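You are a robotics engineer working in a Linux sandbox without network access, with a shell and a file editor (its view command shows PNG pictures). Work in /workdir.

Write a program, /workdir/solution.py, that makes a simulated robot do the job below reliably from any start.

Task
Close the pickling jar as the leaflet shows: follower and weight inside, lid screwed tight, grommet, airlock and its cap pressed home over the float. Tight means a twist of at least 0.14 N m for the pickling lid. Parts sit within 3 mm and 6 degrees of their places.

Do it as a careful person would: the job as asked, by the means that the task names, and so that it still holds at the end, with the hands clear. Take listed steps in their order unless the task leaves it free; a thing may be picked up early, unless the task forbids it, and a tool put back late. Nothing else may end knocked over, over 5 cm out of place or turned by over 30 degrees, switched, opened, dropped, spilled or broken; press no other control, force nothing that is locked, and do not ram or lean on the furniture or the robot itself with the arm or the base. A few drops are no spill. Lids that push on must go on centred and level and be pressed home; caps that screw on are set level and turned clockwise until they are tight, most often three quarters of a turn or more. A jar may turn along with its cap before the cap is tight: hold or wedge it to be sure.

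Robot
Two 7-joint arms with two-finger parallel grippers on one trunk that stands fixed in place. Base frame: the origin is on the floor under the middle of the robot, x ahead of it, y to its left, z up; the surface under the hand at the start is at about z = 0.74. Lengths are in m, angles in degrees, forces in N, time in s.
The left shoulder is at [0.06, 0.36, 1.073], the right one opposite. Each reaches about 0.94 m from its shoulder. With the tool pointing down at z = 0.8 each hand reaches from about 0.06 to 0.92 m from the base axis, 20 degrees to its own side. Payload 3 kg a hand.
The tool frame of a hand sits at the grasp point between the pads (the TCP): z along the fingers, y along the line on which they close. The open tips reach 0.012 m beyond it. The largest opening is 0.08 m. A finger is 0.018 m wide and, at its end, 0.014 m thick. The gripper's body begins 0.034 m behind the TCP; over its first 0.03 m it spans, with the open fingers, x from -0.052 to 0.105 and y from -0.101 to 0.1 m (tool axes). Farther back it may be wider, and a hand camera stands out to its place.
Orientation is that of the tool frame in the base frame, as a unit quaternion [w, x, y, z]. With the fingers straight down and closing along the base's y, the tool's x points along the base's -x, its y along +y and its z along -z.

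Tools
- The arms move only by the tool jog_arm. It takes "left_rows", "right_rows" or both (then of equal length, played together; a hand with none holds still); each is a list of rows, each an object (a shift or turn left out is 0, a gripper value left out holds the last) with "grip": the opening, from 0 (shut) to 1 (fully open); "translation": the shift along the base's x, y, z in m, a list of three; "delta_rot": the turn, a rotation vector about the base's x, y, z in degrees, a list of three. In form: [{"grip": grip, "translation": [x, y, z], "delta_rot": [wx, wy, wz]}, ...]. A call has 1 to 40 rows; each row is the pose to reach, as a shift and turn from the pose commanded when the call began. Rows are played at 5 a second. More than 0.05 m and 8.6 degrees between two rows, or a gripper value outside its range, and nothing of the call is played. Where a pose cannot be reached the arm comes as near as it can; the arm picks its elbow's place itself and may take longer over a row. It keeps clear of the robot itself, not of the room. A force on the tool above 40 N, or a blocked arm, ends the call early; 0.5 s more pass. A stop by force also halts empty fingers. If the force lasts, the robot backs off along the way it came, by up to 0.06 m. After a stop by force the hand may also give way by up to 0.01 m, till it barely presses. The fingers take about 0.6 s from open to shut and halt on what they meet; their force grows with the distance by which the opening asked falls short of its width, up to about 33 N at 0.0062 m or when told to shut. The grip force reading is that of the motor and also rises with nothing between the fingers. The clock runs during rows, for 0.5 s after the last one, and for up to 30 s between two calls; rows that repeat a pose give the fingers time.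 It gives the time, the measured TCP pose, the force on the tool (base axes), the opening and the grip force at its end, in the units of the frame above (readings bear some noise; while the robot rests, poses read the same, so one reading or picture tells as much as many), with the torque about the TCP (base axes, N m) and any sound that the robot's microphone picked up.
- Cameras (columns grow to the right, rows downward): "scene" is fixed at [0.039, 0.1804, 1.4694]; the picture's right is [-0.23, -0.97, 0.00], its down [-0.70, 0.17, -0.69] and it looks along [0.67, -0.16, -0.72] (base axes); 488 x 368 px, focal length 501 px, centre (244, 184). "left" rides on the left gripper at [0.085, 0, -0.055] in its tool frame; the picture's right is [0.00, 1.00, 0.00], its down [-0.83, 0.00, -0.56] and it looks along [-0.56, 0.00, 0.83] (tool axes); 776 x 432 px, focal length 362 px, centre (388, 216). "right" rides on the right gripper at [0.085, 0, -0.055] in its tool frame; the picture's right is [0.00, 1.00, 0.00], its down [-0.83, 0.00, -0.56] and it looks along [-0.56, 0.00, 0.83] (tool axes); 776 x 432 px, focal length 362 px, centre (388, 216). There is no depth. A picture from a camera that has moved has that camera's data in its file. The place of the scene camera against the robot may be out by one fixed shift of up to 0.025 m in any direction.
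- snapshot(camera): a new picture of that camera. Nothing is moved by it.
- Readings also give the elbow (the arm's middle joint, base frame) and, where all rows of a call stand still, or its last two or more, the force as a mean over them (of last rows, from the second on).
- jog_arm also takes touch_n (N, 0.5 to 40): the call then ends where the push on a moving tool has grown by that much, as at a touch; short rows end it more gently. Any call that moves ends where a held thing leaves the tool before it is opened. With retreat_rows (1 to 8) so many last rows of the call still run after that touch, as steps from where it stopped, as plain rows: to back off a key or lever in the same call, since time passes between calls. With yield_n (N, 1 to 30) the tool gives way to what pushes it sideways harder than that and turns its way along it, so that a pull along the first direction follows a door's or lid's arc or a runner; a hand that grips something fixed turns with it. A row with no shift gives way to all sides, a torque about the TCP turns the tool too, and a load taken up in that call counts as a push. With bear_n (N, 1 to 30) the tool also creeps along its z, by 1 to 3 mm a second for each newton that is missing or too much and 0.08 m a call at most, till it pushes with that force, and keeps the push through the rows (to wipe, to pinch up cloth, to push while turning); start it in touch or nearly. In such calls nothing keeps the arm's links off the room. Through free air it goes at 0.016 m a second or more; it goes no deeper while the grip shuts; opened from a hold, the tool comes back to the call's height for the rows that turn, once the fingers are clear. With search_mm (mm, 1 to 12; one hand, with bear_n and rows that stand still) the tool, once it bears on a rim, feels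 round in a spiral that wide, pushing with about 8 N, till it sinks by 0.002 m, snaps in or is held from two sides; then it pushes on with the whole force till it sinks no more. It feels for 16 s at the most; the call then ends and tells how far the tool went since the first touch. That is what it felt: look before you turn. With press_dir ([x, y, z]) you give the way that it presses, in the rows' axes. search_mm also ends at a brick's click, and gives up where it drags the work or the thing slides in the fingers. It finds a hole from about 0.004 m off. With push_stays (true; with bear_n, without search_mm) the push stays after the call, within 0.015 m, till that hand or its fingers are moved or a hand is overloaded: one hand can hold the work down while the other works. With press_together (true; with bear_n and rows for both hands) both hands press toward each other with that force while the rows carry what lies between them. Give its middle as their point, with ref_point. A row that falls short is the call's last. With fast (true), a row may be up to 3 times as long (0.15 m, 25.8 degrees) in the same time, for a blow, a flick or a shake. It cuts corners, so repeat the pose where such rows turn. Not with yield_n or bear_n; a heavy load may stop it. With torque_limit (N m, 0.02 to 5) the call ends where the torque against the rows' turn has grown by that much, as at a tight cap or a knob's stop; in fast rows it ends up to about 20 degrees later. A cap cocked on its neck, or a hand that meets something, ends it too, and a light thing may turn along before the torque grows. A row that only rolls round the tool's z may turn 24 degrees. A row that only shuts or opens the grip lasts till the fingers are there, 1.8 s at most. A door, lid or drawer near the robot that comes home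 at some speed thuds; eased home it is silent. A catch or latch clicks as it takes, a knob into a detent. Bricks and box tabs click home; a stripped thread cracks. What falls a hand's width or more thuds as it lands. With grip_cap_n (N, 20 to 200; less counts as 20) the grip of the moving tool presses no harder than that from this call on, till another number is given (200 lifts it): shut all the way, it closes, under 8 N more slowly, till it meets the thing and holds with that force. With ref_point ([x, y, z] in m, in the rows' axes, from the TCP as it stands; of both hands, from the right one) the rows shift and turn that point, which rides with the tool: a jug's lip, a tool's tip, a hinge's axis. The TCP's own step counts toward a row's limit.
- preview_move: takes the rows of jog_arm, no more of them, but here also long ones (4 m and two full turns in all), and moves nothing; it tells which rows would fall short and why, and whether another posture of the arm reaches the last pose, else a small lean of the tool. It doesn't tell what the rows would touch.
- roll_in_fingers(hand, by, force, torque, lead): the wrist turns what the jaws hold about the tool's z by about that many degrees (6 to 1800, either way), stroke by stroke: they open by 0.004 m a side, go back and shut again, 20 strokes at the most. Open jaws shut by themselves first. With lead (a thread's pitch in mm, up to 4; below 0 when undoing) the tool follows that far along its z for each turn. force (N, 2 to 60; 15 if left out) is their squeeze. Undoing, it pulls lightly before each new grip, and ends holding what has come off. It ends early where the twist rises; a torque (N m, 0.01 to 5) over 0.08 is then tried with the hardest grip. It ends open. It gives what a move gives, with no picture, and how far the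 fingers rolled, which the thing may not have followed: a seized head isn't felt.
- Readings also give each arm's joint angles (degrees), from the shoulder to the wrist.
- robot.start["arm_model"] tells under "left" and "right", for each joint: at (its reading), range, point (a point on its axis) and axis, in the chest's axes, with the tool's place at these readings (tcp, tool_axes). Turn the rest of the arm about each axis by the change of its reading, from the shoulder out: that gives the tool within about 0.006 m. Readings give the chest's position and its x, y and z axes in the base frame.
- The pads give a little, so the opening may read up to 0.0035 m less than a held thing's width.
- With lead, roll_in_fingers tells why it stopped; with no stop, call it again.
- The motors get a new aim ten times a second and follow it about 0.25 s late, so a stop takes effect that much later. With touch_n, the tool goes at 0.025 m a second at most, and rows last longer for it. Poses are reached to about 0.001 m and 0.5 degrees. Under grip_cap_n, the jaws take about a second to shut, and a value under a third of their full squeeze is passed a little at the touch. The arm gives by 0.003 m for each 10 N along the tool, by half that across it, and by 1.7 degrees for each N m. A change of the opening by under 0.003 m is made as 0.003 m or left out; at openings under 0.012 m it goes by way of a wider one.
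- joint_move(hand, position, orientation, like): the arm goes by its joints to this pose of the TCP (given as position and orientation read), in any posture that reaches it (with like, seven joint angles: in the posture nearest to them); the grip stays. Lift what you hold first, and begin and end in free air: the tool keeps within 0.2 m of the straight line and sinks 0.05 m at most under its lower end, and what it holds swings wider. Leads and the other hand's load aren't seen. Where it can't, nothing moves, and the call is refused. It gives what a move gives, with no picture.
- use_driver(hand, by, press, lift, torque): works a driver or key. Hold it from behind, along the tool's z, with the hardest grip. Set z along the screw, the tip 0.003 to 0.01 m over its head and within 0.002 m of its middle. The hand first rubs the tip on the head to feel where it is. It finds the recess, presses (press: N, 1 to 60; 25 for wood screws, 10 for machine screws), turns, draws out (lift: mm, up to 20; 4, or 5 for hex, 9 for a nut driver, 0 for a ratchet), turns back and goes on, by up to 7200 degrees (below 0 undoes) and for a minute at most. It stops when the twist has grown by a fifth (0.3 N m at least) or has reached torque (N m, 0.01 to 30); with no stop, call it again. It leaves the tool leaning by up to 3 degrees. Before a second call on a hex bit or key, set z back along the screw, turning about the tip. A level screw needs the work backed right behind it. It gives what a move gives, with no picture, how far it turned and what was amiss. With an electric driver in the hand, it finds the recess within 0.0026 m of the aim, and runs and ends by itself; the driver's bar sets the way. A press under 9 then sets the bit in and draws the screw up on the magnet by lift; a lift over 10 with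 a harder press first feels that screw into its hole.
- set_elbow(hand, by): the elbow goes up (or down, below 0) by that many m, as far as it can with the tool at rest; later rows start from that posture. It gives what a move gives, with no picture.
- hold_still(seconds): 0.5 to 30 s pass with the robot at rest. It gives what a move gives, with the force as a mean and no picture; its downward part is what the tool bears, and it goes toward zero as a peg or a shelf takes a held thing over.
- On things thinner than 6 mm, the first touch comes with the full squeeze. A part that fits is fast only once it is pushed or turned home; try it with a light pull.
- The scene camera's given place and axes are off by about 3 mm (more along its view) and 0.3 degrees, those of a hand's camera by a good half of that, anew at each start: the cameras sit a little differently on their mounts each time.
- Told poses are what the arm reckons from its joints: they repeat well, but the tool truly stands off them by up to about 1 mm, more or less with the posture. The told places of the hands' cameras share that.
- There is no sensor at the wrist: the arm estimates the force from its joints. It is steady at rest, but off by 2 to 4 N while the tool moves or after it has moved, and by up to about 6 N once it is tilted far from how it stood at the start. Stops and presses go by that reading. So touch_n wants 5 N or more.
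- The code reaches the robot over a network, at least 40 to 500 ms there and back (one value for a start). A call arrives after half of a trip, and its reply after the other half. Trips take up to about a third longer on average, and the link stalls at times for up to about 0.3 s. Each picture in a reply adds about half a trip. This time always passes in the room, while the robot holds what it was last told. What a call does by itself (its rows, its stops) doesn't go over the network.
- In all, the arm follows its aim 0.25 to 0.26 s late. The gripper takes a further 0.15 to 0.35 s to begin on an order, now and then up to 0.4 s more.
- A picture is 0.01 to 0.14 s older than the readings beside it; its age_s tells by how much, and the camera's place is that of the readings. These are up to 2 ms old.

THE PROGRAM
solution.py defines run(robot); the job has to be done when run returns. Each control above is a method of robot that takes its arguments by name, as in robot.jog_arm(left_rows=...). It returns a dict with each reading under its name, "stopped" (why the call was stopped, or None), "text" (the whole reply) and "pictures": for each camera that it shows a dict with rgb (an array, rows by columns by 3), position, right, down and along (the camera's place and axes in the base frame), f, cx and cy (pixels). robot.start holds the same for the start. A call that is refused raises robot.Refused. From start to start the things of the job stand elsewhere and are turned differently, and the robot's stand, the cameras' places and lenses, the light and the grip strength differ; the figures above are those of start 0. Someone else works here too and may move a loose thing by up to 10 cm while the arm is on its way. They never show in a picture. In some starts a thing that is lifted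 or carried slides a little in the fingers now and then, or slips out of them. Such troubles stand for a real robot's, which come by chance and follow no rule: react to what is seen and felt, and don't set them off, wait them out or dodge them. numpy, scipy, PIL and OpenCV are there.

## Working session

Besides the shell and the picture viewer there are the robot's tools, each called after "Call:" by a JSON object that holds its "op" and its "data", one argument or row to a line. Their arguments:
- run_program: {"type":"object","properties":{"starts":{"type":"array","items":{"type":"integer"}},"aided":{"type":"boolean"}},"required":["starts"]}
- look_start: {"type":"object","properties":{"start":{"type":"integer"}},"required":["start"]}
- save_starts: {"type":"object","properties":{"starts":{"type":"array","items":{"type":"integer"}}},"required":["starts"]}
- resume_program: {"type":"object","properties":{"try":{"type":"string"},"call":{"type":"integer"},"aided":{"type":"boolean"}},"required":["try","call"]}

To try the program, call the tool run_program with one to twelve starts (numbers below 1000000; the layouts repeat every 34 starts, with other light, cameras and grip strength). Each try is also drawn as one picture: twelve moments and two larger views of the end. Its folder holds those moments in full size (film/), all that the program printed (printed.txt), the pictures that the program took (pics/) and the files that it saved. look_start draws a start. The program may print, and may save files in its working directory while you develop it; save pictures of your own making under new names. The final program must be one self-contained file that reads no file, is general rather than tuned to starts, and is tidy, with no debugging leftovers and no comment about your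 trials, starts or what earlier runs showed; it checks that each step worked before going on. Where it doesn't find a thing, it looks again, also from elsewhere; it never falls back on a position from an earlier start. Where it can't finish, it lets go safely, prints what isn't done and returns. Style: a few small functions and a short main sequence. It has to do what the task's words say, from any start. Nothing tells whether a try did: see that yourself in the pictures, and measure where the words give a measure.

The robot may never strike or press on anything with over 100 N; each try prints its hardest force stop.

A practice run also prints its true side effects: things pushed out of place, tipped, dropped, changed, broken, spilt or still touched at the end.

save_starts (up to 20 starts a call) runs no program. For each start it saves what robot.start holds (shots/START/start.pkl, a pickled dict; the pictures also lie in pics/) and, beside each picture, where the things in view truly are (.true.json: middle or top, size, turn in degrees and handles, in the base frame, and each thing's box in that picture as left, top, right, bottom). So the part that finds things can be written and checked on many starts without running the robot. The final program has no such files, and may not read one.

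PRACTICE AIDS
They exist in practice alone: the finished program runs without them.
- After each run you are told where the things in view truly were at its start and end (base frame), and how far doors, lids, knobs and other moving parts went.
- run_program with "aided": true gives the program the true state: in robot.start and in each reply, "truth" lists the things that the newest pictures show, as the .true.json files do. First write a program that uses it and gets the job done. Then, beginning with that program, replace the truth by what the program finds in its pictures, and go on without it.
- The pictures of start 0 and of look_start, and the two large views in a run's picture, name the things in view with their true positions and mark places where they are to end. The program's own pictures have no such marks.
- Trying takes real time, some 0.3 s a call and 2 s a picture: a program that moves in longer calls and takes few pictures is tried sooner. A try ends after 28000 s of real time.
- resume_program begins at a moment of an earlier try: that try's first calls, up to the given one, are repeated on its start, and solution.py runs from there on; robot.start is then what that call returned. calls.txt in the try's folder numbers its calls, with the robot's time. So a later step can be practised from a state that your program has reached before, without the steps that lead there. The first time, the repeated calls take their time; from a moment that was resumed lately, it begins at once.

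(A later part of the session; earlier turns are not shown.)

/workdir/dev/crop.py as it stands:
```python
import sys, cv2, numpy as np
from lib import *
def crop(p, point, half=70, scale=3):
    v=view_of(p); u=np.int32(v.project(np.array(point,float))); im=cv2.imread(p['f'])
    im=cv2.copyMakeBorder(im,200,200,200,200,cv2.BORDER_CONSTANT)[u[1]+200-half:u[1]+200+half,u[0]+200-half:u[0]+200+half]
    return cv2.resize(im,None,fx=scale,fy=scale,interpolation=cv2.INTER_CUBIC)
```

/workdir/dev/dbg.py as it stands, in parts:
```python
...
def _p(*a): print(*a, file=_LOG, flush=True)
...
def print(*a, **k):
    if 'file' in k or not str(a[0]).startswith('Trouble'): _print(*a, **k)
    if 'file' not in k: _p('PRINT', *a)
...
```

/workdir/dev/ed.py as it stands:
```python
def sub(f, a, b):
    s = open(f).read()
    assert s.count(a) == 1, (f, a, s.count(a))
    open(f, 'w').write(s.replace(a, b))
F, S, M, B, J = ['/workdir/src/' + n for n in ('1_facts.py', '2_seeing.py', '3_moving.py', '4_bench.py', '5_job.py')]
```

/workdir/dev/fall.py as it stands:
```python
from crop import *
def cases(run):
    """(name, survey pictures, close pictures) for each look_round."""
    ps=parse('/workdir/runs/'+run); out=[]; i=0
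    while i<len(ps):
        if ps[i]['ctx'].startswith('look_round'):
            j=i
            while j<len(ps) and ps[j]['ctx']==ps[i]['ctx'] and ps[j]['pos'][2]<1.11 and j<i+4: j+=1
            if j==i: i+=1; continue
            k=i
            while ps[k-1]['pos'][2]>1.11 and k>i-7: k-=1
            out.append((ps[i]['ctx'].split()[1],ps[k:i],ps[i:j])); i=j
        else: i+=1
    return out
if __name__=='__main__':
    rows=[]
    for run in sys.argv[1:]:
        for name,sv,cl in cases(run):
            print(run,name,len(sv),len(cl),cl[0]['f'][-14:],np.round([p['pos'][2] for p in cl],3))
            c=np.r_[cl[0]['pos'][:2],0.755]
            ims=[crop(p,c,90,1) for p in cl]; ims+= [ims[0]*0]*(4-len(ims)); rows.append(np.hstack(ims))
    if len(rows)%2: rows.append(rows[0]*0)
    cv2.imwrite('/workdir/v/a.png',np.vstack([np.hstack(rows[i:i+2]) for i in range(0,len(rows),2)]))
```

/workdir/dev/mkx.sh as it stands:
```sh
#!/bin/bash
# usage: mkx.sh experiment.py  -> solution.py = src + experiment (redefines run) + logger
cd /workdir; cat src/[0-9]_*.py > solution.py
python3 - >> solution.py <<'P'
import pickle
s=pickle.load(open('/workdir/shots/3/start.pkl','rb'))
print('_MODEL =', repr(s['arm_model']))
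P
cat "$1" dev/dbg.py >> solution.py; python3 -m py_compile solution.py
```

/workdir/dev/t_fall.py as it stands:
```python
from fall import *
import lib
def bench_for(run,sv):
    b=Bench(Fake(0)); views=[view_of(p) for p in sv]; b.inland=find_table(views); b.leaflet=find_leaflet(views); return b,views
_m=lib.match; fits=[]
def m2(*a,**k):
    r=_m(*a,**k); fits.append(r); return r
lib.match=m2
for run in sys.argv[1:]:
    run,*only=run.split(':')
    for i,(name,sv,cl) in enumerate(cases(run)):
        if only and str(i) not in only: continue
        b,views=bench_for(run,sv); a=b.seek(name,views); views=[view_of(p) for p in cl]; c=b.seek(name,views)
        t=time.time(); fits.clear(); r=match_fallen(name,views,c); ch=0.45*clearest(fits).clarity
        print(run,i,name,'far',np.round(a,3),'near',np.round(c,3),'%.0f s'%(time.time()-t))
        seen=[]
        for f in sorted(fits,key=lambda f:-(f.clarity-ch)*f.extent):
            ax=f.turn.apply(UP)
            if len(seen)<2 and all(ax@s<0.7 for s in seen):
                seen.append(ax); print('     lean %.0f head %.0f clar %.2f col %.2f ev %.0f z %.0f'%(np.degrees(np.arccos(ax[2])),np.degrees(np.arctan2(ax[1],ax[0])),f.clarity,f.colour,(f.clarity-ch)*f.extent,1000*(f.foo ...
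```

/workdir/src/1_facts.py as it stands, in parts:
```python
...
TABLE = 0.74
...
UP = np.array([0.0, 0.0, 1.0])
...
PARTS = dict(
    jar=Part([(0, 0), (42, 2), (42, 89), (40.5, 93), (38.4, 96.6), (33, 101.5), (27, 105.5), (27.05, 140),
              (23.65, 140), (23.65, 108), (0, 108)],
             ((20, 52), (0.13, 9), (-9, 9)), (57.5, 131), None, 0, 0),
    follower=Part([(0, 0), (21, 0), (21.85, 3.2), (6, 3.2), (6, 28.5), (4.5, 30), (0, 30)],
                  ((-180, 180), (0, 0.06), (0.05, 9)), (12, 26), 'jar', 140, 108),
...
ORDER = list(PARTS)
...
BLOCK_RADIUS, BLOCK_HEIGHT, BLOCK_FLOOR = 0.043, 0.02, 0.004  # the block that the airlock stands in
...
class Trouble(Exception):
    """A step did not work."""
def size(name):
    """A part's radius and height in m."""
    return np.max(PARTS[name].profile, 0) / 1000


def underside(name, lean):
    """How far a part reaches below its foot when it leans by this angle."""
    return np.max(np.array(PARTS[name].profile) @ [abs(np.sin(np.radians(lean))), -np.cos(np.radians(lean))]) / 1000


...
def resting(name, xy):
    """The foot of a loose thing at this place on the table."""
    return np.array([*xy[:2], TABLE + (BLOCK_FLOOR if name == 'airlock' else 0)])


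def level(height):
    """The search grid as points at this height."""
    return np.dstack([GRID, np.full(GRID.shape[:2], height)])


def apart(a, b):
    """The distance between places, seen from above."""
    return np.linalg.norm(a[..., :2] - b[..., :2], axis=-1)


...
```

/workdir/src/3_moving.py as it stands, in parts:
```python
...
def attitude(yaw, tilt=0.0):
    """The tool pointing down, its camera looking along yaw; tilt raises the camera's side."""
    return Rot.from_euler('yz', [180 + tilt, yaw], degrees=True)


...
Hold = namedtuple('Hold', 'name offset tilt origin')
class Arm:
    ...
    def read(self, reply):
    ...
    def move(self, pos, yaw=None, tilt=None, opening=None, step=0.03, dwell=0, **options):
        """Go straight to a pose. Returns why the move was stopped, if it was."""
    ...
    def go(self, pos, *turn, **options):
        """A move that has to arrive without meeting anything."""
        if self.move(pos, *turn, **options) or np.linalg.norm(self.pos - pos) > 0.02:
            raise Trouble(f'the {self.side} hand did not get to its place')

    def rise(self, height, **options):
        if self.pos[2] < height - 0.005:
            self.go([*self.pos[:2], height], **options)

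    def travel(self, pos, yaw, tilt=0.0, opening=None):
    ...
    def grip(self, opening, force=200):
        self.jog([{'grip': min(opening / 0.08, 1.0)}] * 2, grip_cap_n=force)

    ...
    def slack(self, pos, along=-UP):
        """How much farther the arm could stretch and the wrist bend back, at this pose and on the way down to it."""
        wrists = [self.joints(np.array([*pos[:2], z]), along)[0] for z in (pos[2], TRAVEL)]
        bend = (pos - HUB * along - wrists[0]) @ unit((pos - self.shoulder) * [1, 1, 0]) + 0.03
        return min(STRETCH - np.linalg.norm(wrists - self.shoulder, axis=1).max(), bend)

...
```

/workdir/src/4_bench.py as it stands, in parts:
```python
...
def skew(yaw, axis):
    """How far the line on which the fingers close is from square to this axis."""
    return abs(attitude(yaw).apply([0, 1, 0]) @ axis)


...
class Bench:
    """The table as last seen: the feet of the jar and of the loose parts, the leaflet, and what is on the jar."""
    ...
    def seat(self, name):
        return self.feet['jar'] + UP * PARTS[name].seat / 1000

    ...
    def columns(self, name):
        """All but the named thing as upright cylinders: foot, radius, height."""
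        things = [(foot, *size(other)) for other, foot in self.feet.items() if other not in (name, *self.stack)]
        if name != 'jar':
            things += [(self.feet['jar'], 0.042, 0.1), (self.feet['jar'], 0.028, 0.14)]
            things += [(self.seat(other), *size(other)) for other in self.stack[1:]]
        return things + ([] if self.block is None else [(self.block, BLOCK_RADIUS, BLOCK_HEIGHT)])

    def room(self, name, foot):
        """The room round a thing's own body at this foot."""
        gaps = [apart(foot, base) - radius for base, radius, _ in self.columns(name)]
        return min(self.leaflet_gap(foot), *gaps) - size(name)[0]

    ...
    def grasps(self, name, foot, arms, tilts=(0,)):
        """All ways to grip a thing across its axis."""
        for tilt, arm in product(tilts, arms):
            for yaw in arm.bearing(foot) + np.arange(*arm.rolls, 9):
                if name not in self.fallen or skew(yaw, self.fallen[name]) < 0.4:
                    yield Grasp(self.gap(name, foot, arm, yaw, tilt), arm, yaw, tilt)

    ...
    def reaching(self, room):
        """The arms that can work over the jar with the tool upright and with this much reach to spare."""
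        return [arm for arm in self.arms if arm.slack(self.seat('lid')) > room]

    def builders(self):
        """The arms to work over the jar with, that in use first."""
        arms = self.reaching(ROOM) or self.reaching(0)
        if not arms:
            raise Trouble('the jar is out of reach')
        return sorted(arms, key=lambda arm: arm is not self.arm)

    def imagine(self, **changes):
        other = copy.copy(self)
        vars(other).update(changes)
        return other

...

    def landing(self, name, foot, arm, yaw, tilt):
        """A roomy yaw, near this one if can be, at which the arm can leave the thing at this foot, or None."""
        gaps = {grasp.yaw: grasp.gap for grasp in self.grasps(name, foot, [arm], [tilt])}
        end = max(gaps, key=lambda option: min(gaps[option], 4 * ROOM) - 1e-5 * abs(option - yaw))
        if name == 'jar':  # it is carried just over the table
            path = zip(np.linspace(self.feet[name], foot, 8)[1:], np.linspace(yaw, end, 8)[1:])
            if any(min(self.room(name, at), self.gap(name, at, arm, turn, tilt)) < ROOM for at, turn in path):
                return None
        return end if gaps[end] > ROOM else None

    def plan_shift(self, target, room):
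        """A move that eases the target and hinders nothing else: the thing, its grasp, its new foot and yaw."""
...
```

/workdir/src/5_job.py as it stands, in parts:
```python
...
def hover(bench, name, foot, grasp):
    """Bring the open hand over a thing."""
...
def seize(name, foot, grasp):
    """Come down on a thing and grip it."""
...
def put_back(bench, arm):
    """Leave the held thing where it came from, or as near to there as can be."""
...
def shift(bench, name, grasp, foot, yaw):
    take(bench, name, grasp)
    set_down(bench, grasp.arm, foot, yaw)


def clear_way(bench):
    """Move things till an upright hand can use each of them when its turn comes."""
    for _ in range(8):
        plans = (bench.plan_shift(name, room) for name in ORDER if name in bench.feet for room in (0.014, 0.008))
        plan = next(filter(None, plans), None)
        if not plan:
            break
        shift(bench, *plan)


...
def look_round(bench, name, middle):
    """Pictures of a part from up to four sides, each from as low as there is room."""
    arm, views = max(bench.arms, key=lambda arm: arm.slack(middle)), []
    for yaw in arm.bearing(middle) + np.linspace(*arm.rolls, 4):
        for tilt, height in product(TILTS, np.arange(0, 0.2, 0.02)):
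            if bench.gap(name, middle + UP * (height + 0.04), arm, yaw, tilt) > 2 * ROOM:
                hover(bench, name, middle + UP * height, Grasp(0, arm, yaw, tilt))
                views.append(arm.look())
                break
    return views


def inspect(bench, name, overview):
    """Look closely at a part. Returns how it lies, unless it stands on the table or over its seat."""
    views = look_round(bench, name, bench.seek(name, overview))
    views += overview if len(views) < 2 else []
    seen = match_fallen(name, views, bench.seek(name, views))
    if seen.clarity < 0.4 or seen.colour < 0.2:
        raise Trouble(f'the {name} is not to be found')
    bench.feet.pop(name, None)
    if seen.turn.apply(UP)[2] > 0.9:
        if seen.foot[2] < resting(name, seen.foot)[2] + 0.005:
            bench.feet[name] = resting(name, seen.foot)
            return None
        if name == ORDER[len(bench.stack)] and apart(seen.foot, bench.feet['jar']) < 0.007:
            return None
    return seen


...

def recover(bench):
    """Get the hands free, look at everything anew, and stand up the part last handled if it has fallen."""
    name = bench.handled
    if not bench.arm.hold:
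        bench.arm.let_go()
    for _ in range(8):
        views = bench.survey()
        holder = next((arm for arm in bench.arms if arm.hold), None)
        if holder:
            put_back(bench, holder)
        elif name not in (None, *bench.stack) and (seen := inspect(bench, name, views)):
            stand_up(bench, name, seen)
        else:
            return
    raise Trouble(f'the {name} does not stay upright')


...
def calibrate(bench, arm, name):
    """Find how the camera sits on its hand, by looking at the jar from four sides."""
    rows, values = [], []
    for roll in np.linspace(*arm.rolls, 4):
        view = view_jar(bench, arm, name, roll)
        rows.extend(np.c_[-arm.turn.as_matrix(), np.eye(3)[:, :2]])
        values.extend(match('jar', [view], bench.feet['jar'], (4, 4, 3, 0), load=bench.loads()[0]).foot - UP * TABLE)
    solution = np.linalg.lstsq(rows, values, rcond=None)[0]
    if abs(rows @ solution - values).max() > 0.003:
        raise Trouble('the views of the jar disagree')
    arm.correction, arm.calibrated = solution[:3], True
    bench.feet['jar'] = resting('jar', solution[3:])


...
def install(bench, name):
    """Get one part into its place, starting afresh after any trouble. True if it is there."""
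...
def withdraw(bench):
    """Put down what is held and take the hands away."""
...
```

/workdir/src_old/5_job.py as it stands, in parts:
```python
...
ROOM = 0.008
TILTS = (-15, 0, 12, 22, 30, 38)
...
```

```bash
cd /workdir && cat > dev/x31.py <<'EOF'


def run(robot):
    robot.start.setdefault('arm_model', _MODEL)
    bench = Bench(robot)
    clock = robot.start['clock']
    n, bench.handled = _CASES[min(_CASES, key=lambda c: abs(c - clock))]
    bench.stack = ORDER[:n]
    bench.arm = min(bench.arms, key=lambda arm: arm.pos[2])
    _p('CASE', clock, bench.stack, bench.handled)
    for name in ORDER[n:][:_MORE]:
        if not install(bench, name): break
    withdraw(bench)
    print('STACK', bench.stack)

_MORE = 1
_CASES = {691.8: (4, 'grommet')}
EOF
dev/mkx.sh dev/x31.py; for r in 039_start24 038_start13 039_start28 040_start33; do echo == $r; grep -nE "thud|left the tool|^!!" runs/$r/log.txt | head -3 | cut -c1-120; done
```

```text
== 039_start24
237:#167 348.1 r [0.4378, 0.0051, 0.9392] yaw 44.0 tilt -0.0,0.1 F [1.7, -0.4, 0.9] Tz -0.06 w 0.0164 g 0.0 E [0.15, -0.
238:!! TROUBLE line_up the lid slipped out of the fingers
282:#196 402.4 l [0.3867, 0.0371, 0.8886] yaw -44.9 tilt 0.1,0.2 F [1.4, -0.4, -0.4] Tz 0.0 w 0.0117 g 0.0 E [0.14, 0.29
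== 038_start13
402:#315 644.4 r [0.675, -0.1552, 1.0306] yaw 106.5 tilt 0.0,0.0 F [-1.2, 1.8, -0.1] Tz 0.28 w 0.0227 g 0.0 E [0.24, -0.
403:!! TROUBLE line_up the grommet slipped out of the fingers
458:!! TROUBLE find_on_jar the grommet is not to be seen
== 039_start28
144:!! TROUBLE take the follower is not where it was
235:#170 338.5 r [0.7814, -0.049, 0.9719] yaw 107.2 tilt 28.3,-0.2 F [-2.5, -0.6, -0.8] Tz 0.2 w 0.025 g 0.1 E [0.34, -0
256:!! TROUBLE take the fingers did not get down to the follower
== 040_start33
441:#299 691.6 r [0.7803, -0.1108, 0.7997] yaw -80.2 tilt 12.0,0.2 F [-1.3, 0.2, -1.1] Tz -0.04 w 0.0226 g 0.1 E [0.36, 
462:!! TROUBLE take the grommet is not where it was
580:#401 950.2 r [0.7348, 0.0245, 0.9153] yaw 119.4 tilt 4.4,0.2 F [0.1, 0.0, -0.7] Tz 0.25 w 0.0229 g 37.4 E [0.34, -0.
```

Call:
{"op": "resume_program", "data": {
  "try": "runs/042_start29",
  "call": 301,
  "aided": true
}}

```text
start 29: the program ran to its end; ended at 1339 s after 265 calls; force stops 0; side effects: none; picture: runs/043_start29/film.png
truly, at the start (base frame, m): pickling jar middle [0.697, -0.116, 0.81], turned 16.0 degrees; pickle follower middle [0.846, -0.026, 0.755], turned 112.0 degrees; pickling weight middle [0.633, -0.006, 0.749], turned -172.0 degrees; airlock float middle [0.691, -0.235, 0.755], turned -178.0 degrees; pickling lid middle [0.744, 0.039, 0.751], turned 34.0 degrees; rubber grommet middle [0.791, -0.164, 0.749], turned -97.0 degrees; airlock middle [0.52, -0.04, 0.777], turned 169.0 degrees; airlock cap middle [0.59, 0.081, 0.746], turned 60.0 degrees; pickling jar leaflet middle [0.644, -0.38, 0.873], turned -175.0 degrees; drying block middle [0.52, -0.04, 0.75], turned 169.0 degrees
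truly, at the end (base frame, m): pickling jar middle [0.615, -0.094, 0.81], turned -15.0 degrees; pickle follower middle [0.615, -0.095, 0.863], turned 158.0 degrees; pickling weight middle [0.615, -0.095, 0.861], turned -70.0 degrees; airlock float middle [0.691, -0.235, 0.755], turned -178.0 degrees; pickling lid middle [0.615, -0.094, 0.878], turned -3.0 degrees; rubber grommet middle [0.615, -0.094, 0.89], turned -127.0 degrees; airlock middle [0.52, -0.04, 0.777], turned 169.0 degrees; airlock cap middle [0.59, 0.081, 0.746], turned 60.0 degrees
STACK ['jar', 'follower', 'weight', 'lid', 'grommet']
```

```bash
cd /workdir && cat > dev/ys.sh <<'EOF'
#!/bin/bash
for r in "$@"; do echo "#### $r"; grep -E "^>> (take|set_down|put_back|stand_up|shift|put_on|install|recover|press|screw)|====|TIPPED|TRUTH|SKIP|NO PLACE|^!!|seek|fallen \[|match \w+ x[0-9] s0 |heard|out of reach|stopped in" $r/log.txt | grep -v "match grommet x1 s0" | sed -E "s/\{'name': '[a-z ]+', 'centre': (\[[^]]*\]).*'tilt': ([0-9]+).*/\1 tilt \2/; s/ F \[.*out of reach.*/ OUT OF REACH/; s/ F \[.*heard/ heard/; s/ F \[.*stopped in row [0-9]+ \([a-z ]+\): (.{0,30}).*/ STOP \1/; s/ +/ /g; s/ d \[[^]]*\] lean [-0-9.]+//" | uniq | cut -c1-150; done
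EOF
chmod +x dev/ys.sh; dev/ys.sh runs/043_start29
```

```text
#### runs/043_start29
>> install grommet
>> recover
 seek grommet x4 [ 0.732 -0.065 0.75 ] truth [0.73, -0.064, 0.752] tilt 90
 seek grommet x4 [ 0.732 -0.062 0.755] truth [0.73, -0.064, 0.752] tilt 90
 fallen [0. 1. 0.]
 match grommet x4 s0 [ 0.7303 -0.0728 0.7509] clar 0.64 col 0.61 | truth err [ 0.3 0.2 -1.1] tilt 90
>> stand_up grommet
>> shift jar gap 90 right yaw 21 tilt 0
>> take jar gap 90 right yaw 21 tilt 0
>> set_down
 seek grommet x4 [ 0.732 -0.065 0.75 ] truth [0.73, -0.064, 0.752] tilt 90
 seek grommet x4 [ 0.729 -0.062 0.75 ] truth [0.73, -0.064, 0.752] tilt 90
 fallen [0. 1. 0.]
 match grommet x4 s0 [ 0.7307 -0.0734 0.752 ] clar 0.79 col 0.85 | truth err [ 0.7 -0.4 -0. ] tilt 90
>> stand_up grommet
>> put_back
>> set_down
 seek grommet x4 [ 0.702 -0.032 0.75 ] truth [0.7, -0.031, 0.749] tilt 0
 seek grommet x4 [ 0.699 -0.032 0.755] truth [0.7, -0.031, 0.749] tilt 0
 fallen [0. 0. 1.]
 match grommet x4 s0 [ 0.6998 -0.0309 0.7399] clar 1.46 col 0.90 | truth err [-0.2 0.1 -0.1] tilt 0
>> put_on grommet
>> take grommet gap 10 right yaw 189 tilt 0
#231 1284.7 r [0.6155, -0.0948, 0.9025] yaw 115.3 tilt 0.4,-0.2 STOP the force on the tool changed 
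>> press grommet
#246 1307.5 r [0.6158, -0.0944, 0.9124] yaw 115.6 tilt 0.4,-0.1 STOP the force on the tool changed 
#252 1317.7 r [0.6159, -0.0946, 0.9119] yaw 115.5 tilt -0.1,0.3 heard: snap
```

```bash
cd /workdir && sed -i "s/^_CASES = .*/_CASES = {348.1: (3, 'lid'), 644.4: (4, 'grommet'), 338.5: (1, 'follower'), 691.6: (4, 'grommet')}/" dev/x31.py && dev/mkx.sh dev/x31.py
```

```text
(no output)
```

Call:
{"op": "resume_program", "data": {
  "try": "runs/039_start24",
  "call": 167,
  "aided": true
}}

```text
start 24: the program ran to its end; ended at 1474 s after 444 calls; force stops 0; side effects: pj lid on the floor; picture: runs/044_start24/film.png
truly, at the start (base frame, m): pickling jar middle [0.65, -0.091, 0.81], turned 101.0 degrees; pickle follower middle [0.687, -0.183, 0.755], turned 88.0 degrees; pickling weight middle [0.771, -0.141, 0.749], turned 114.0 degrees; airlock float middle [0.773, -0.036, 0.755], turned 129.0 degrees; pickling lid middle [0.438, 0.006, 0.751], turned 146.0 degrees; rubber grommet middle [0.555, -0.114, 0.749], turned 23.0 degrees; airlock middle [0.472, -0.171, 0.777], turned -178.0 degrees; airlock cap middle [0.532, 0.007, 0.746], turned 50.0 degrees; pickling jar leaflet middle [0.672, -0.368, 0.873], turned 169.0 degrees; drying block middle [0.472, -0.171, 0.75], turned -178.0 degrees
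truly, at the end (base frame, m): pickling jar middle [0.65, -0.091, 0.81], turned 101.0 degrees; pickle follower middle [0.65, -0.093, 0.863], turned 126.0 degrees; pickling weight middle [0.65, -0.092, 0.861], turned -147.0 degrees; airlock float middle [0.72, 0.009, 0.755], turned 155.0 degrees; pickling lid middle [0.586, 0.288, 0.011], turned 149.0 degrees; rubber grommet middle [0.54, -0.111, 0.749], turned 23.0 degrees; airlock middle [0.472, -0.171, 0.777], turned -178.0 degrees; airlock cap middle [0.532, 0.007, 0.746], turned 50.0 degrees
STACK ['jar', 'follower', 'weight']
```

Call:
{"op": "resume_program", "data": {
  "try": "runs/038_start13",
  "call": 315,
  "aided": true
}}

```text
start 13: the program ran to its end; ended at 1451 s after 328 calls; force stops 0; side effects: none; picture: runs/045_start13/film.png
truly, at the start (base frame, m): pickling jar middle [0.691, -0.145, 0.81], turned -97.0 degrees; pickle follower middle [0.868, -0.045, 0.755], turned 84.0 degrees; pickling weight middle [0.791, -0.147, 0.749], turned 123.0 degrees; airlock float middle [0.767, -0.246, 0.755], turned -153.0 degrees; pickling lid middle [0.536, -0.059, 0.751], turned 26.0 degrees; rubber grommet middle [0.718, -0.03, 0.749], turned -92.0 degrees; airlock middle [0.551, -0.174, 0.777], turned 158.0 degrees; airlock cap middle [0.498, 0.044, 0.746], turned -30.0 degrees; pickling jar leaflet middle [0.747, -0.421, 0.873], turned -167.0 degrees; drying block middle [0.551, -0.174, 0.75], turned 158.0 degrees
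truly, at the end (base frame, m): pickling jar middle [0.682, -0.179, 0.81], turned 160.0 degrees; pickle follower middle [0.682, -0.179, 0.863], turned 86.0 degrees; airlock float middle [0.631, -0.322, 0.755], turned -137.0 degrees; pickling lid middle [0.682, -0.179, 0.878], turned 153.0 degrees; rubber grommet middle [0.678, -0.156, 0.892], turned -7.0 degrees; airlock middle [0.551, -0.174, 0.777], turned 158.0 degrees; airlock cap middle [0.498, 0.044, 0.746], turned -30.0 degrees
STACK ['jar', 'follower', 'weight', 'lid']
```

Call:
{"op": "resume_program", "data": {
  "try": "runs/039_start28",
  "call": 170,
  "aided": true
}}

```text
start 28: the program ran to its end; ended at 357 s after 14 calls; force stops 0; side effects: none; picture: runs/046_start28/film.png
truly, at the start (base frame, m): pickling jar middle [0.694, 0.032, 0.81], turned -176.0 degrees; pickle follower middle [0.812, -0.013, 0.755], turned 2.0 degrees; pickling weight middle [0.529, 0.185, 0.749], turned -37.0 degrees; airlock float middle [0.456, 0.169, 0.755], turned 1.0 degrees; pickling lid middle [0.645, 0.161, 0.751], turned 170.0 degrees; rubber grommet middle [0.602, -0.071, 0.749], turned 166.0 degrees; airlock middle [0.475, 0.044, 0.777], turned -145.0 degrees; airlock cap middle [0.493, -0.087, 0.746], turned 132.0 degrees; pickling jar leaflet middle [0.716, -0.27, 0.873], turned 177.0 degrees; drying block middle [0.475, 0.044, 0.75], turned -145.0 degrees
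truly, at the end (base frame, m): pickling jar middle [0.706, 0.069, 0.81], turned -173.0 degrees; pickle follower middle [0.781, -0.046, 0.752], turned 133.0 degrees; pickling weight middle [0.529, 0.185, 0.749], turned -37.0 degrees; airlock float middle [0.456, 0.169, 0.755], turned 1.0 degrees; pickling lid middle [0.645, 0.161, 0.751], turned 170.0 degrees; rubber grommet middle [0.602, -0.071, 0.749], turned 166.0 degrees; airlock middle [0.475, 0.044, 0.777], turned -145.0 degrees; airlock cap middle [0.493, -0.087, 0.746], turned 132.0 degrees; pickling jar leaflet middle [0.716, -0.27, 0.873], turned 177.0 degrees; drying block middle [0.475, 0.044, 0.75], turned -145.0 degrees
The right hand is not clear: the right hand did not get to its place
STACK ['jar']
```

Call:
{"op": "resume_program", "data": {
  "try": "runs/040_start33",
  "call": 299,
  "aided": true
}}

```text
start 33: the program ran to its end; ended at 1408 s after 275 calls; force stops 0; side effects: none; picture: runs/047_start33/film.png
truly, at the start (base frame, m): pickling jar middle [0.674, -0.008, 0.81], turned 49.0 degrees; pickle follower middle [0.613, 0.132, 0.755], turned -29.0 degrees; pickling weight middle [0.809, -0.036, 0.749], turned 35.0 degrees; airlock float middle [0.471, 0.138, 0.755], turned -55.0 degrees; pickling lid middle [0.52, 0.072, 0.751], turned -170.0 degrees; rubber grommet middle [0.756, -0.113, 0.749], turned -58.0 degrees; airlock middle [0.43, -0.081, 0.777], turned -151.0 degrees; airlock cap middle [0.342, -0.086, 0.746], turned 13.0 degrees; pickling jar leaflet middle [0.607, -0.258, 0.873], turned -179.0 degrees; drying block middle [0.43, -0.081, 0.75], turned -151.0 degrees
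truly, at the end (base frame, m): pickling jar middle [0.721, 0.07, 0.81], turned 22.0 degrees; pickle follower middle [0.721, 0.07, 0.863], turned -10.0 degrees; pickling weight middle [0.721, 0.07, 0.861], turned -140.0 degrees; airlock float middle [0.471, 0.138, 0.755], turned -55.0 degrees; pickling lid middle [0.721, 0.07, 0.878], turned -100.0 degrees; rubber grommet middle [0.721, 0.07, 0.89], turned -46.0 degrees; airlock middle [0.43, -0.081, 0.777], turned -151.0 degrees; airlock cap middle [0.342, -0.086, 0.746], turned 13.0 degrees
STACK ['jar', 'follower', 'weight', 'lid', 'grommet']
```

```bash
cd /workdir; dev/ys.sh runs/044_start24 runs/045_start13 runs/047_start33 | cut -c1-130 | awk '!seen[$0]++ || /^>>|^!!/' | head -120; cut -c1-330 runs/046_start28/log.txt | head -14
```

```text
#### runs/044_start24
>> install lid
>> recover
 seek lid x4 [0.381 0.04 0.755] truth [0.382, 0.043, 0.754] tilt 166
 seek lid x4 [0.384 0.04 0.76 ] truth [0.382, 0.043, 0.754] tilt 166
 fallen [ 0. 0. -1.]
 match lid x4 s0 [0.383 0.0411 0.7608] clar 0.81 col 0.84 | truth err [ 1. -1.9 -4.2] tilt 166
>> stand_up lid
>> put_back
>> set_down
#55 503.5 l [0.3825, 0.0406, 0.8676] yaw 126.6 tilt -12.4,-0.1 STOP the held thing left the tool; 
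!! TROUBLE set_down the lid slipped out of the fingers
>> recover
 seek lid x4 [0.378 0.013 0.76 ] truth [0.382, 0.041, 0.751] tilt 180
 match lid x4 s0 [0.3765 0.0121 0.7608] clar 0.70 col 0.83 | truth err [ -5.5 -28.9 -1.2] tilt 180
>> stand_up lid
>> put_back
>> set_down
#122 691.2 l [0.3794, 0.0166, 0.7731] yaw -137.9 tilt 62.9,-0.1 STOP the force on the tool changed 
 seek lid x4 [0.414 0.055 0.76 ] truth [0.383, 0.02, 0.771] tilt 105
 match lid x4 s0 [0.4131 0.0556 0.7607] clar 0.87 col 0.83 | truth err [ 30.1 35.6 -21.4] tilt 105
>> stand_up lid
>> put_back
>> set_down
#187 866.5 l [0.4164, 0.0602, 0.7741] yaw -130.8 tilt 64.6,0.3 STOP the force on the tool changed 
 seek lid x4 [0.444 0.091 0.76 ] truth [0.419, 0.064, 0.771] tilt 104
 match lid x4 s0 [0.4426 0.0898 0.7607] clar 0.86 col 0.84 | truth err [ 23.6 25.8 -21.4] tilt 104
>> stand_up lid
>> put_back
>> set_down
#252 1041.8 l [0.4442, 0.0951, 0.7725] yaw -125.1 tilt 62.7,0.1 STOP the force on the tool changed 
 seek lid x4 [0.462 0.124 0.755] truth [0.463, 0.127, 0.752] tilt 176
 seek lid x4 [0.462 0.127 0.76 ] truth [0.463, 0.127, 0.752] tilt 176
 match lid x4 s0 [0.4624 0.1256 0.761 ] clar 0.75 col 0.82 | truth err [-0.6 -1.4 -2.1] tilt 176
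>> stand_up lid
>> put_back
>> set_down
#319 1230.3 l [0.4636, 0.1308, 0.7751] yaw -120.1 tilt 66.1,-0.4 STOP the force on the tool changed 
#320 1231.9 l [0.4636, 0.131, 0.7751] yaw -120.1 tilt 66.3,-0.3 heard: thud
!! TROUBLE inspect the lid is not to be found
>> recover
!! TROUBLE inspect the lid is not to be found
>> recover
!! TROUBLE inspect the lid is not to be found
>> recover
!! TROUBLE inspect the lid is not to be found
>> recover
!! TROUBLE inspect the lid is not to be found
#### runs/045_start13
>> install grommet
>> recover
 seek grommet x7 [ 0.678 -0.158 0.895] truth [0.678, -0.156, 0.892] tilt 0
 seek grommet x4 [ 0.678 -0.158 0.89 ] truth [0.678, -0.156, 0.892] tilt 0
 fallen [0. 0. 1.]
 match grommet x4 s0 [ 0.6782 -0.1566 0.8782] clar 1.03 col 0.94 | truth err [ 0.2 -0.6 -4.8] tilt 0
>> stand_up grommet
!! TROUBLE stand_up no hand can get at the grommet
>> recover
 match grommet x4 s0 [ 0.6783 -0.1564 0.8783] clar 1.06 col 0.93 | truth err [ 0.3 -0.4 -4.7] tilt 0
>> stand_up grommet
!! TROUBLE stand_up no hand can get at the grommet
>> recover
 match grommet x4 s0 [ 0.6783 -0.1564 0.8783] clar 1.04 col 0.93 | truth err [ 0.3 -0.4 -4.7] tilt 0
>> stand_up grommet
!! TROUBLE stand_up no hand can get at the grommet
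>> recover
 match grommet x4 s0 [ 0.6786 -0.1566 0.8784] clar 1.01 col 0.93 | truth err [ 0.6 -0.6 -4.6] tilt 0
>> stand_up grommet
!! TROUBLE stand_up no hand can get at the grommet
>> recover
 match grommet x4 s0 [ 0.6785 -0.1565 0.8782] clar 1.04 col 0.93 | truth err [ 0.5 -0.5 -4.8] tilt 0
>> stand_up grommet
!! TROUBLE stand_up no hand can get at the grommet
>> recover
 match grommet x4 s0 [ 0.6785 -0.1566 0.8781] clar 1.00 col 0.94 | truth err [ 0.5 -0.6 -4.9] tilt 0
>> stand_up grommet
!! TROUBLE stand_up no hand can get at the grommet
#### runs/047_start33
>> install grommet
>> recover
 seek grommet x4 [ 0.81 -0.107 0.745] truth [0.81, -0.107, 0.749] tilt 180
 seek grommet x3 [ 0.81 -0.107 0.745] truth [0.81, -0.107, 0.749] tilt 180
 match grommet x3 s0 [ 0.8104 -0.1077 0.758 ] clar 0.95 col 0.85 | truth err [ 0.4 -0.7 0. ] tilt 180
>> stand_up grommet
>> shift jar gap 66 right yaw 29 tilt 0
>> take jar gap 66 right yaw 29 tilt 0
>> set_down
 match grommet x3 s0 [ 0.8107 -0.1066 0.7374] clar 0.96 col 0.79 | truth err [ 0.7 0.4 -2.6] tilt 180
>> shift grommet gap 16 right yaw 127 tilt 25
>> take grommet gap 16 right yaw 127 tilt 25
>> set_down
#109 1013.6 r [0.8083, -0.1091, 1.0306] yaw 127.1 tilt 25.1,0.0 heard: thud
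!! TROUBLE set_down the grommet slipped out of the fingers
>> recover
 seek grommet x4 [ 0.681 -0.014 0.75 ] truth [0.68, -0.013, 0.749] tilt 0
 match grommet x4 s0 [ 0.6796 -0.0128 0.7396] clar 0.81 col 0.62 | truth err [-0.4 0.2 -0.4] tilt 0
>> shift jar gap 60 right yaw 31 tilt -12
>> take jar gap 60 right yaw 31 tilt -12
>> set_down
>> shift grommet gap 16 right yaw 20 tilt -20
>> take grommet gap 16 right yaw 20 tilt -20
>> set_down
>> put_on grommet
>> take grommet gap 17 left yaw 30 tilt 0
#240 1328.5 l [0.7216, 0.0706, 0.9077] yaw -113.4 tilt -0.5,-0.1 STOP the force on the tool changed 
>> press grommet
#257 1374.1 l [0.7221, 0.0702, 0.9124] yaw -113.6 tilt -0.1,0.1 STOP the force on the tool changed 
#262 1383.3 l [0.7219, 0.0705, 0.9119] yaw -114.1 tilt -0.2,-0.3 heard: snap
CASE 338.5 ['jar'] follower
>> install follower
>> recover
#1 340.1 r [0.7812, -0.0491, 0.972] yaw 107.2 tilt 28.3,-0.2 F [-2.5, -0.6, -0.7] Tz 0.2 w 0.0389 g 0.0 E [0.33, -0.19, 1.12] J [39, 69, -29, 29, -1, 89, -81] {'grip_cap_n': 200}
#2 341.4 r [0.7795, -0.0498, 0.9852] yaw 107.2 tilt 28.3,-0.3 F [-1.2, -1.4, -2.2] Tz 0.35 w 0.0389 g 0.0 E [0.33, -0.19, 1.13] J [39, 68, -29, 30, -1, 90, -81]  right hand out of reach, approached as far as the arm can: row 3 (row 3: the arm is stretched; short by 0.007 m and 0.0 degrees)
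!! TROUBLE recover the right hand did not get to its place
PRINT Trouble with the follower: the right hand did not get to its place
>> recover
#3 343.0 r [0.7795, -0.0498, 0.9851] yaw 107.2 tilt 28.3,-0.2 F [-1.2, -1.4, -2.2] Tz 0.36 w 0.053 g 0.0 E [0.33, -0.19, 1.13] J [39, 68, -29, 30, -1, 90, -81] {'grip_cap_n': 200}
#4 344.3 r [0.7776, -0.0506, 0.9988] yaw 107.2 tilt 28.3,-0.2 F [-0.2, -1.1, -1.7] Tz 0.12 w 0.053 g 0.1 E [0.33, -0.19, 1.13] J [39, 66, -30, 30, -1, 91, -82]  right hand out of reach, approached as far as the arm can: row 3 (row 3: the arm is stretched; short by 0.008 m and 0.0 degrees)
!! TROUBLE recover the right hand did not get to its place
PRINT Trouble with the follower: the right hand did not get to its place
>> recover
#5 345.7 r [0.7777, -0.0507, 0.999] yaw 107.2 tilt 28.3,-0.2 F [-0.2, -1.1, -1.7] Tz 0.13 w 0.067 g 0.0 E [0.33, -0.19, 1.13] J [39, 66, -30, 30, -1, 91, -82] {'grip_cap_n': 200}
```

```bash
cd /workdir/dev && ls ../runs/047_start33/pics | head -8; ls ../runs/047_start33/pics | wc -l; grep -c " snap $" ../runs/047_start33/log.txt; grep -c " snap $" ../runs/045_start13/log.txt; ls ../runs/045_start13/pics | wc -l; ls -la --time-style=full-iso ../runs/04[3-7]*/log.txt ../runs/04[3-7]*/solution.py | awk '{print $7, $9}'
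```

```text
353_left.json
353_left.png
356_left.json
356_left.png
359_left.json
359_left.png
362_left.json
362_left.png
74
37
66
132
22:59:38.949880156 ../runs/043_start29/log.txt
22:41:32.026530549 ../runs/043_start29/solution.py
23:22:04.817955675 ../runs/044_start24/log.txt
23:00:48.664086740 ../runs/044_start24/solution.py
23:46:35.503129051 ../runs/045_start13/log.txt
23:23:08.445776586 ../runs/045_start13/solution.py
23:51:25.114167427 ../runs/046_start28/log.txt
23:47:26.712209078 ../runs/046_start28/solution.py
00:13:19.613755246 ../runs/047_start33/log.txt
23:51:49.827166733 ../runs/047_start33/solution.py
```

```bash
cd /workdir/dev && python3 - <<'EOF'
from fall import *
rows=[]
for run,c,sel in (('047_start33',[0.81,-0.107,0.75],(0,1)),('045_start13',[0.678,-0.156,0.892],(0,)),('044_start24',[0.382,0.043,0.754],(0,))):
    for i,(name,sv,cl) in enumerate(cases(run)):
        if i in sel:
            print(run,i,len(sv),len(cl),[(p['yaw'],p['tilt'],p['pos'][2]) for p in cl])
            ims=[crop(p,c,60 if name=='grommet' else 120,2.5 if name=='grommet' else 1.25) for p in cl]; ims+=[ims[0]*0]*(4-len(ims)); rows.append(np.hstack(ims))
cv2.imwrite('/workdir/v/a.png',np.vstack(rows))
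EOF
python3 t_fall.py 047_start33:0:1 045_start13:0
```

```text
047_start33 0 4 3 [(-80.6, 30.2, np.float64(0.8369)), (15.4, -11.9, np.float64(0.8555)), (-152.4, 12.1, np.float64(0.8359))]
047_start33 1 4 3 [(-80.6, 29.9, np.float64(0.8378)), (15.3, -11.9, np.float64(0.8562)), (-152.1, 11.9, np.float64(0.8355))]
045_start13 0 7 4 [(-80.9, 0.3, np.float64(0.9646)), (15.1, 0.3, np.float64(0.9647)), (111.0, -0.0, np.float64(0.9644)), (-153.2, 0.1, np.float64(0.9642))]
044_start24 0 0 4 [(126.3, -0.1, np.float64(0.8208)), (-137.9, 0.1, np.float64(0.8196)), (-42.1, 0.1, np.float64(0.8204)), (54.4, -0.1, np.float64(0.8207))]
047_start33 0 grommet far [ 0.81  -0.107  0.745] near [ 0.81  -0.107  0.745] 14 s
     lean 180 head 0 clar 0.95 col 0.85 ev 125 z 18
     lean 0 head 0 clar 0.93 col 0.79 ev 114 z -2
047_start33 1 grommet far [ 0.81  -0.107  0.745] near [ 0.81  -0.107  0.745] 14 s
     lean 0 head 0 clar 0.96 col 0.79 ev 119 z -3
     lean 180 head 0 clar 0.92 col 0.80 ev 118 z 21
045_start13 0 grommet far [ 0.678 -0.158  0.895] near [ 0.678 -0.158  0.89 ] 27 s
     lean 0 head 0 clar 1.03 col 0.94 ev 165 z 138
     lean 180 head 0 clar 0.60 col 0.93 ev 40 z 163
```

View /workdir/v/a.png

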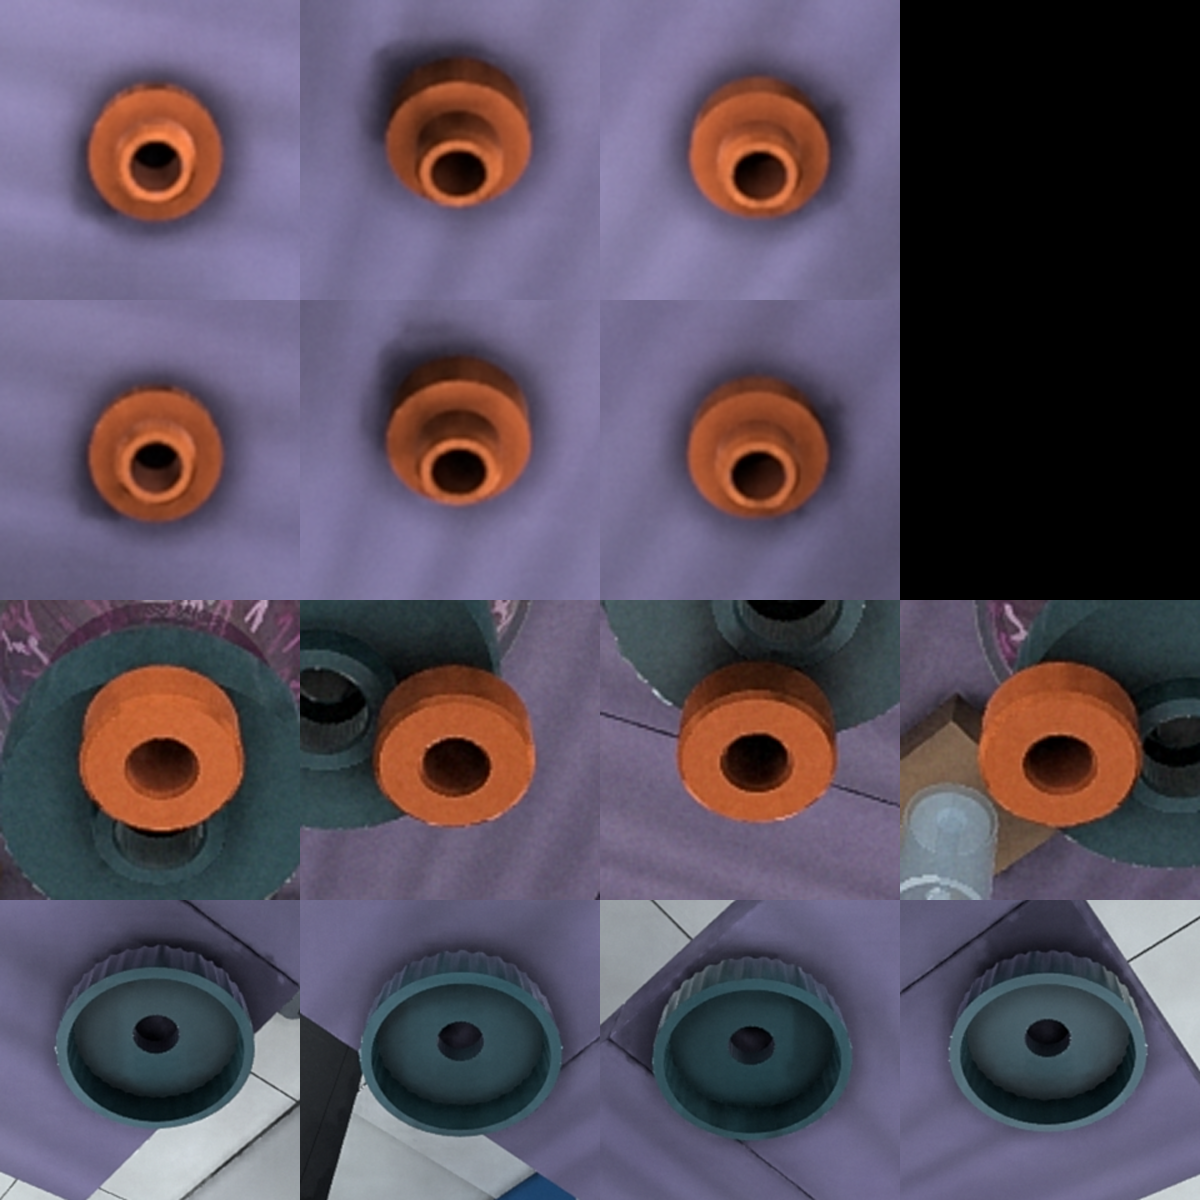

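```bash
cd /workdir && PYTHONPATH=dev python3 - <<'EOF'
from ed import *
sub(F,"""def underside(name, lean):""","""def bulk(name):
    \"\"\"The radius and height of upright cylinders that together enclose a part.\"\"\"
    return dict(jar=[(0.042, 0.1), (0.028, 0.14)], lid=[(0.0307, 0.0163), (0.0122, 0.0221)]).get(name, [size(name)])


def underside(name, lean):""")
sub(B,"""        things = [(foot, *size(other)) for other, foot in self.feet.items() if other not in (name, *self.stack)]
        if name != 'jar':
            things += [(self.feet['jar'], 0.042, 0.1), (self.feet['jar'], 0.028, 0.14)]
            things += [(self.seat(other), *size(other)) for other in self.stack[1:]]
        return things + ([] if self.block is None else [(self.block, BLOCK_RADIUS, BLOCK_HEIGHT)])
""","""        feet = {other: foot for other, foot in self.feet.items() if other not in (name, *self.stack)}
        feet.update({other: self.seat(other) for other in self.stack if name != 'jar'})
        things = [(foot, *column) for other, foot in feet.items() for column in bulk(other)]
        return things + ([] if self.block is None else [(self.block, BLOCK_RADIUS, BLOCK_HEIGHT)])

    def floor(self, name, point):
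        \"\"\"The height of what lies under a point of the named thing.\"\"\"
        tops = [base[2] + height for base, radius, height in self.columns(name) if apart(base, point) < radius]
        return max([TABLE] + [top for top in tops if top < point[2]])
""")
sub(B,"""    def landing(self, name""","""    def clearing(self, name, arm):
        \"\"\"The place within the arm's reach that lies farthest from all things and from the table's edge.\"\"\"
        cells, inland = level(TABLE)[::5, ::5][self.inland[::5, ::5] > 0], self.inland[::5, ::5][self.inland[::5, ::5] > 0]
        rooms = [min(self.room(name, foot), 2 * arm.slack(foot)) for foot in cells]
        return cells[np.argmax(np.minimum(rooms, inland - size(name)[0]))]

    def landing(self, name""")
sub(M,"""        if self.pos[2] < height - 0.005:
            self.go([*self.pos[:2], height], **options)
""","""        if self.pos[2] < height - 0.005 and self.move([*self.pos[:2], height], **options):
            raise Trouble(f'the {self.side} hand cannot rise')
""")
sub(J,"""    arm, views = max(bench.arms, key=lambda arm: arm.slack(middle)), []""","""    arm, views = max(bench.arms, key=lambda arm: arm.slack(middle) + 0.03 * arm.calibrated), []""")
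s=open(J).read()
a=s.index("    if seen.turn.apply(UP)[2] > 0.9:"); b=s.index('def recover')
s=s[:a]+'''    lean = np.degrees(np.arccos(np.clip(seen.turn.apply(UP)[2], -1, 1)))
    height = seen.foot[2] - underside(name, lean) - TABLE
    if lean < 1 and height < 0.009:
        bench.feet[name] = resting(name, seen.foot)
    elif lean > 1 or name != ORDER[len(bench.stack)] or apart(seen.foot, bench.feet['jar']) > 0.007:
        return seen._replace(foot=seen.foot - UP * height * (height < 0.006))
    return None


def stand_up(bench, name, seen):
    """Grip a fallen part and tip it as far toward upright as the hand can; if it is hemmed in, make room instead."""
    def upright(grasp):
        x, _, z = attitude(grasp.yaw, grasp.tilt).inv().apply(axis)
        return np.degrees(np.arctan2(x, -z))

    def merit(grasp):
        left = max(upright(grasp) - 55, -25 - upright(grasp), 0) + 0.05 * abs(grasp.tilt)
        return min(grasp.gap, ROOM), 200 * min(grasp.gap, 0.03) - left - 200 * skew(grasp.yaw, axis) ** 2

    axis = seen.turn.apply(UP)
    pad = seen.foot + 0.7 * size(name)[1] * axis
    floor = bench.floor(name, pad)
    foot = np.array([*pad[:2], max(pad[2], floor + 0.011) - PARTS[name].grip[1] / 1000])
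    scene = bench.imagine(feet={**bench.feet, name: foot}, fallen={name: axis})
    if floor == TABLE and (plan := scene.plan_shift(name, 0.014) or scene.plan_shift(name, 0.008)):
        return shift(bench, *plan)
    grasp = max(scene.grasps(name, foot, bench.arms, (*TILTS, -25)), key=merit)
    if axis[2] < -0.9:  # held toward the side that will rise, it can be tipped farther
        foot += attitude(grasp.yaw).apply([np.clip(grasp.gap, 0, 0.006), 0, 0])
    arm, bench.handled = grasp.arm, name
    hover(bench, name, foot, grasp)
    seize(name, foot, grasp)
    offset = arm.turn.inv().apply(seen.foot - arm.pos) * [1, 0, 1]
    arm.hold = Hold(name, offset, upright(grasp), bench.clearing(name, arm))
    put_back(bench, arm)


'''+s[b:]
s=s.replace('''            clear_way(bench)
            for arm in reversed(bench.builders()):
                if not arm.calibrated:
                    calibrate(bench, arm, name)
''','''            for arm in bench.reaching(ROOM):
                calibrate(bench, arm, name)
            clear_way(bench)
            for arm in reversed(bench.builders()):
                calibrate(bench, arm, name)
''')
s=s.replace('''    """Find how the camera sits on its hand, by looking at the jar from four sides."""
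    rows''','''    """Find out once how the camera sits on its hand, by looking at the jar from four sides."""
    if arm.calibrated:
        return
    rows''')
open(J,'w').write(s)
EOF
grep -n "seat\b" src/1_facts.py | head -3; sed -n '/^def inspect/,/^def stand_up/p' src/5_job.py
```

```text
19:# mouth, seat: the height of its foot over the table as it begins to go in, and when it is in place.
20:Part = namedtuple('Part', 'profile colour grip base mouth seat')
77:    """How far a part goes in, from the mouth to its seat."""
def inspect(bench, name, overview):
    """Look closely at a part. Returns how it lies, unless it stands on the table or over its seat."""
    views = look_round(bench, name, bench.seek(name, overview))
    views += overview if len(views) < 2 else []
    seen = match_fallen(name, views, bench.seek(name, views))
    if seen.clarity < 0.4 or seen.colour < 0.2:
        raise Trouble(f'the {name} is not to be found')
    bench.feet.pop(name, None)
    lean = np.degrees(np.arccos(np.clip(seen.turn.apply(UP)[2], -1, 1)))
    height = seen.foot[2] - underside(name, lean) - TABLE
    if lean < 1 and height < 0.009:
        bench.feet[name] = resting(name, seen.foot)
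    elif lean > 1 or name != ORDER[len(bench.stack)] or apart(seen.foot, bench.feet['jar']) > 0.007:
        return seen._replace(foot=seen.foot - UP * height * (height < 0.006))
    return None


def stand_up(bench, name, seen):
```

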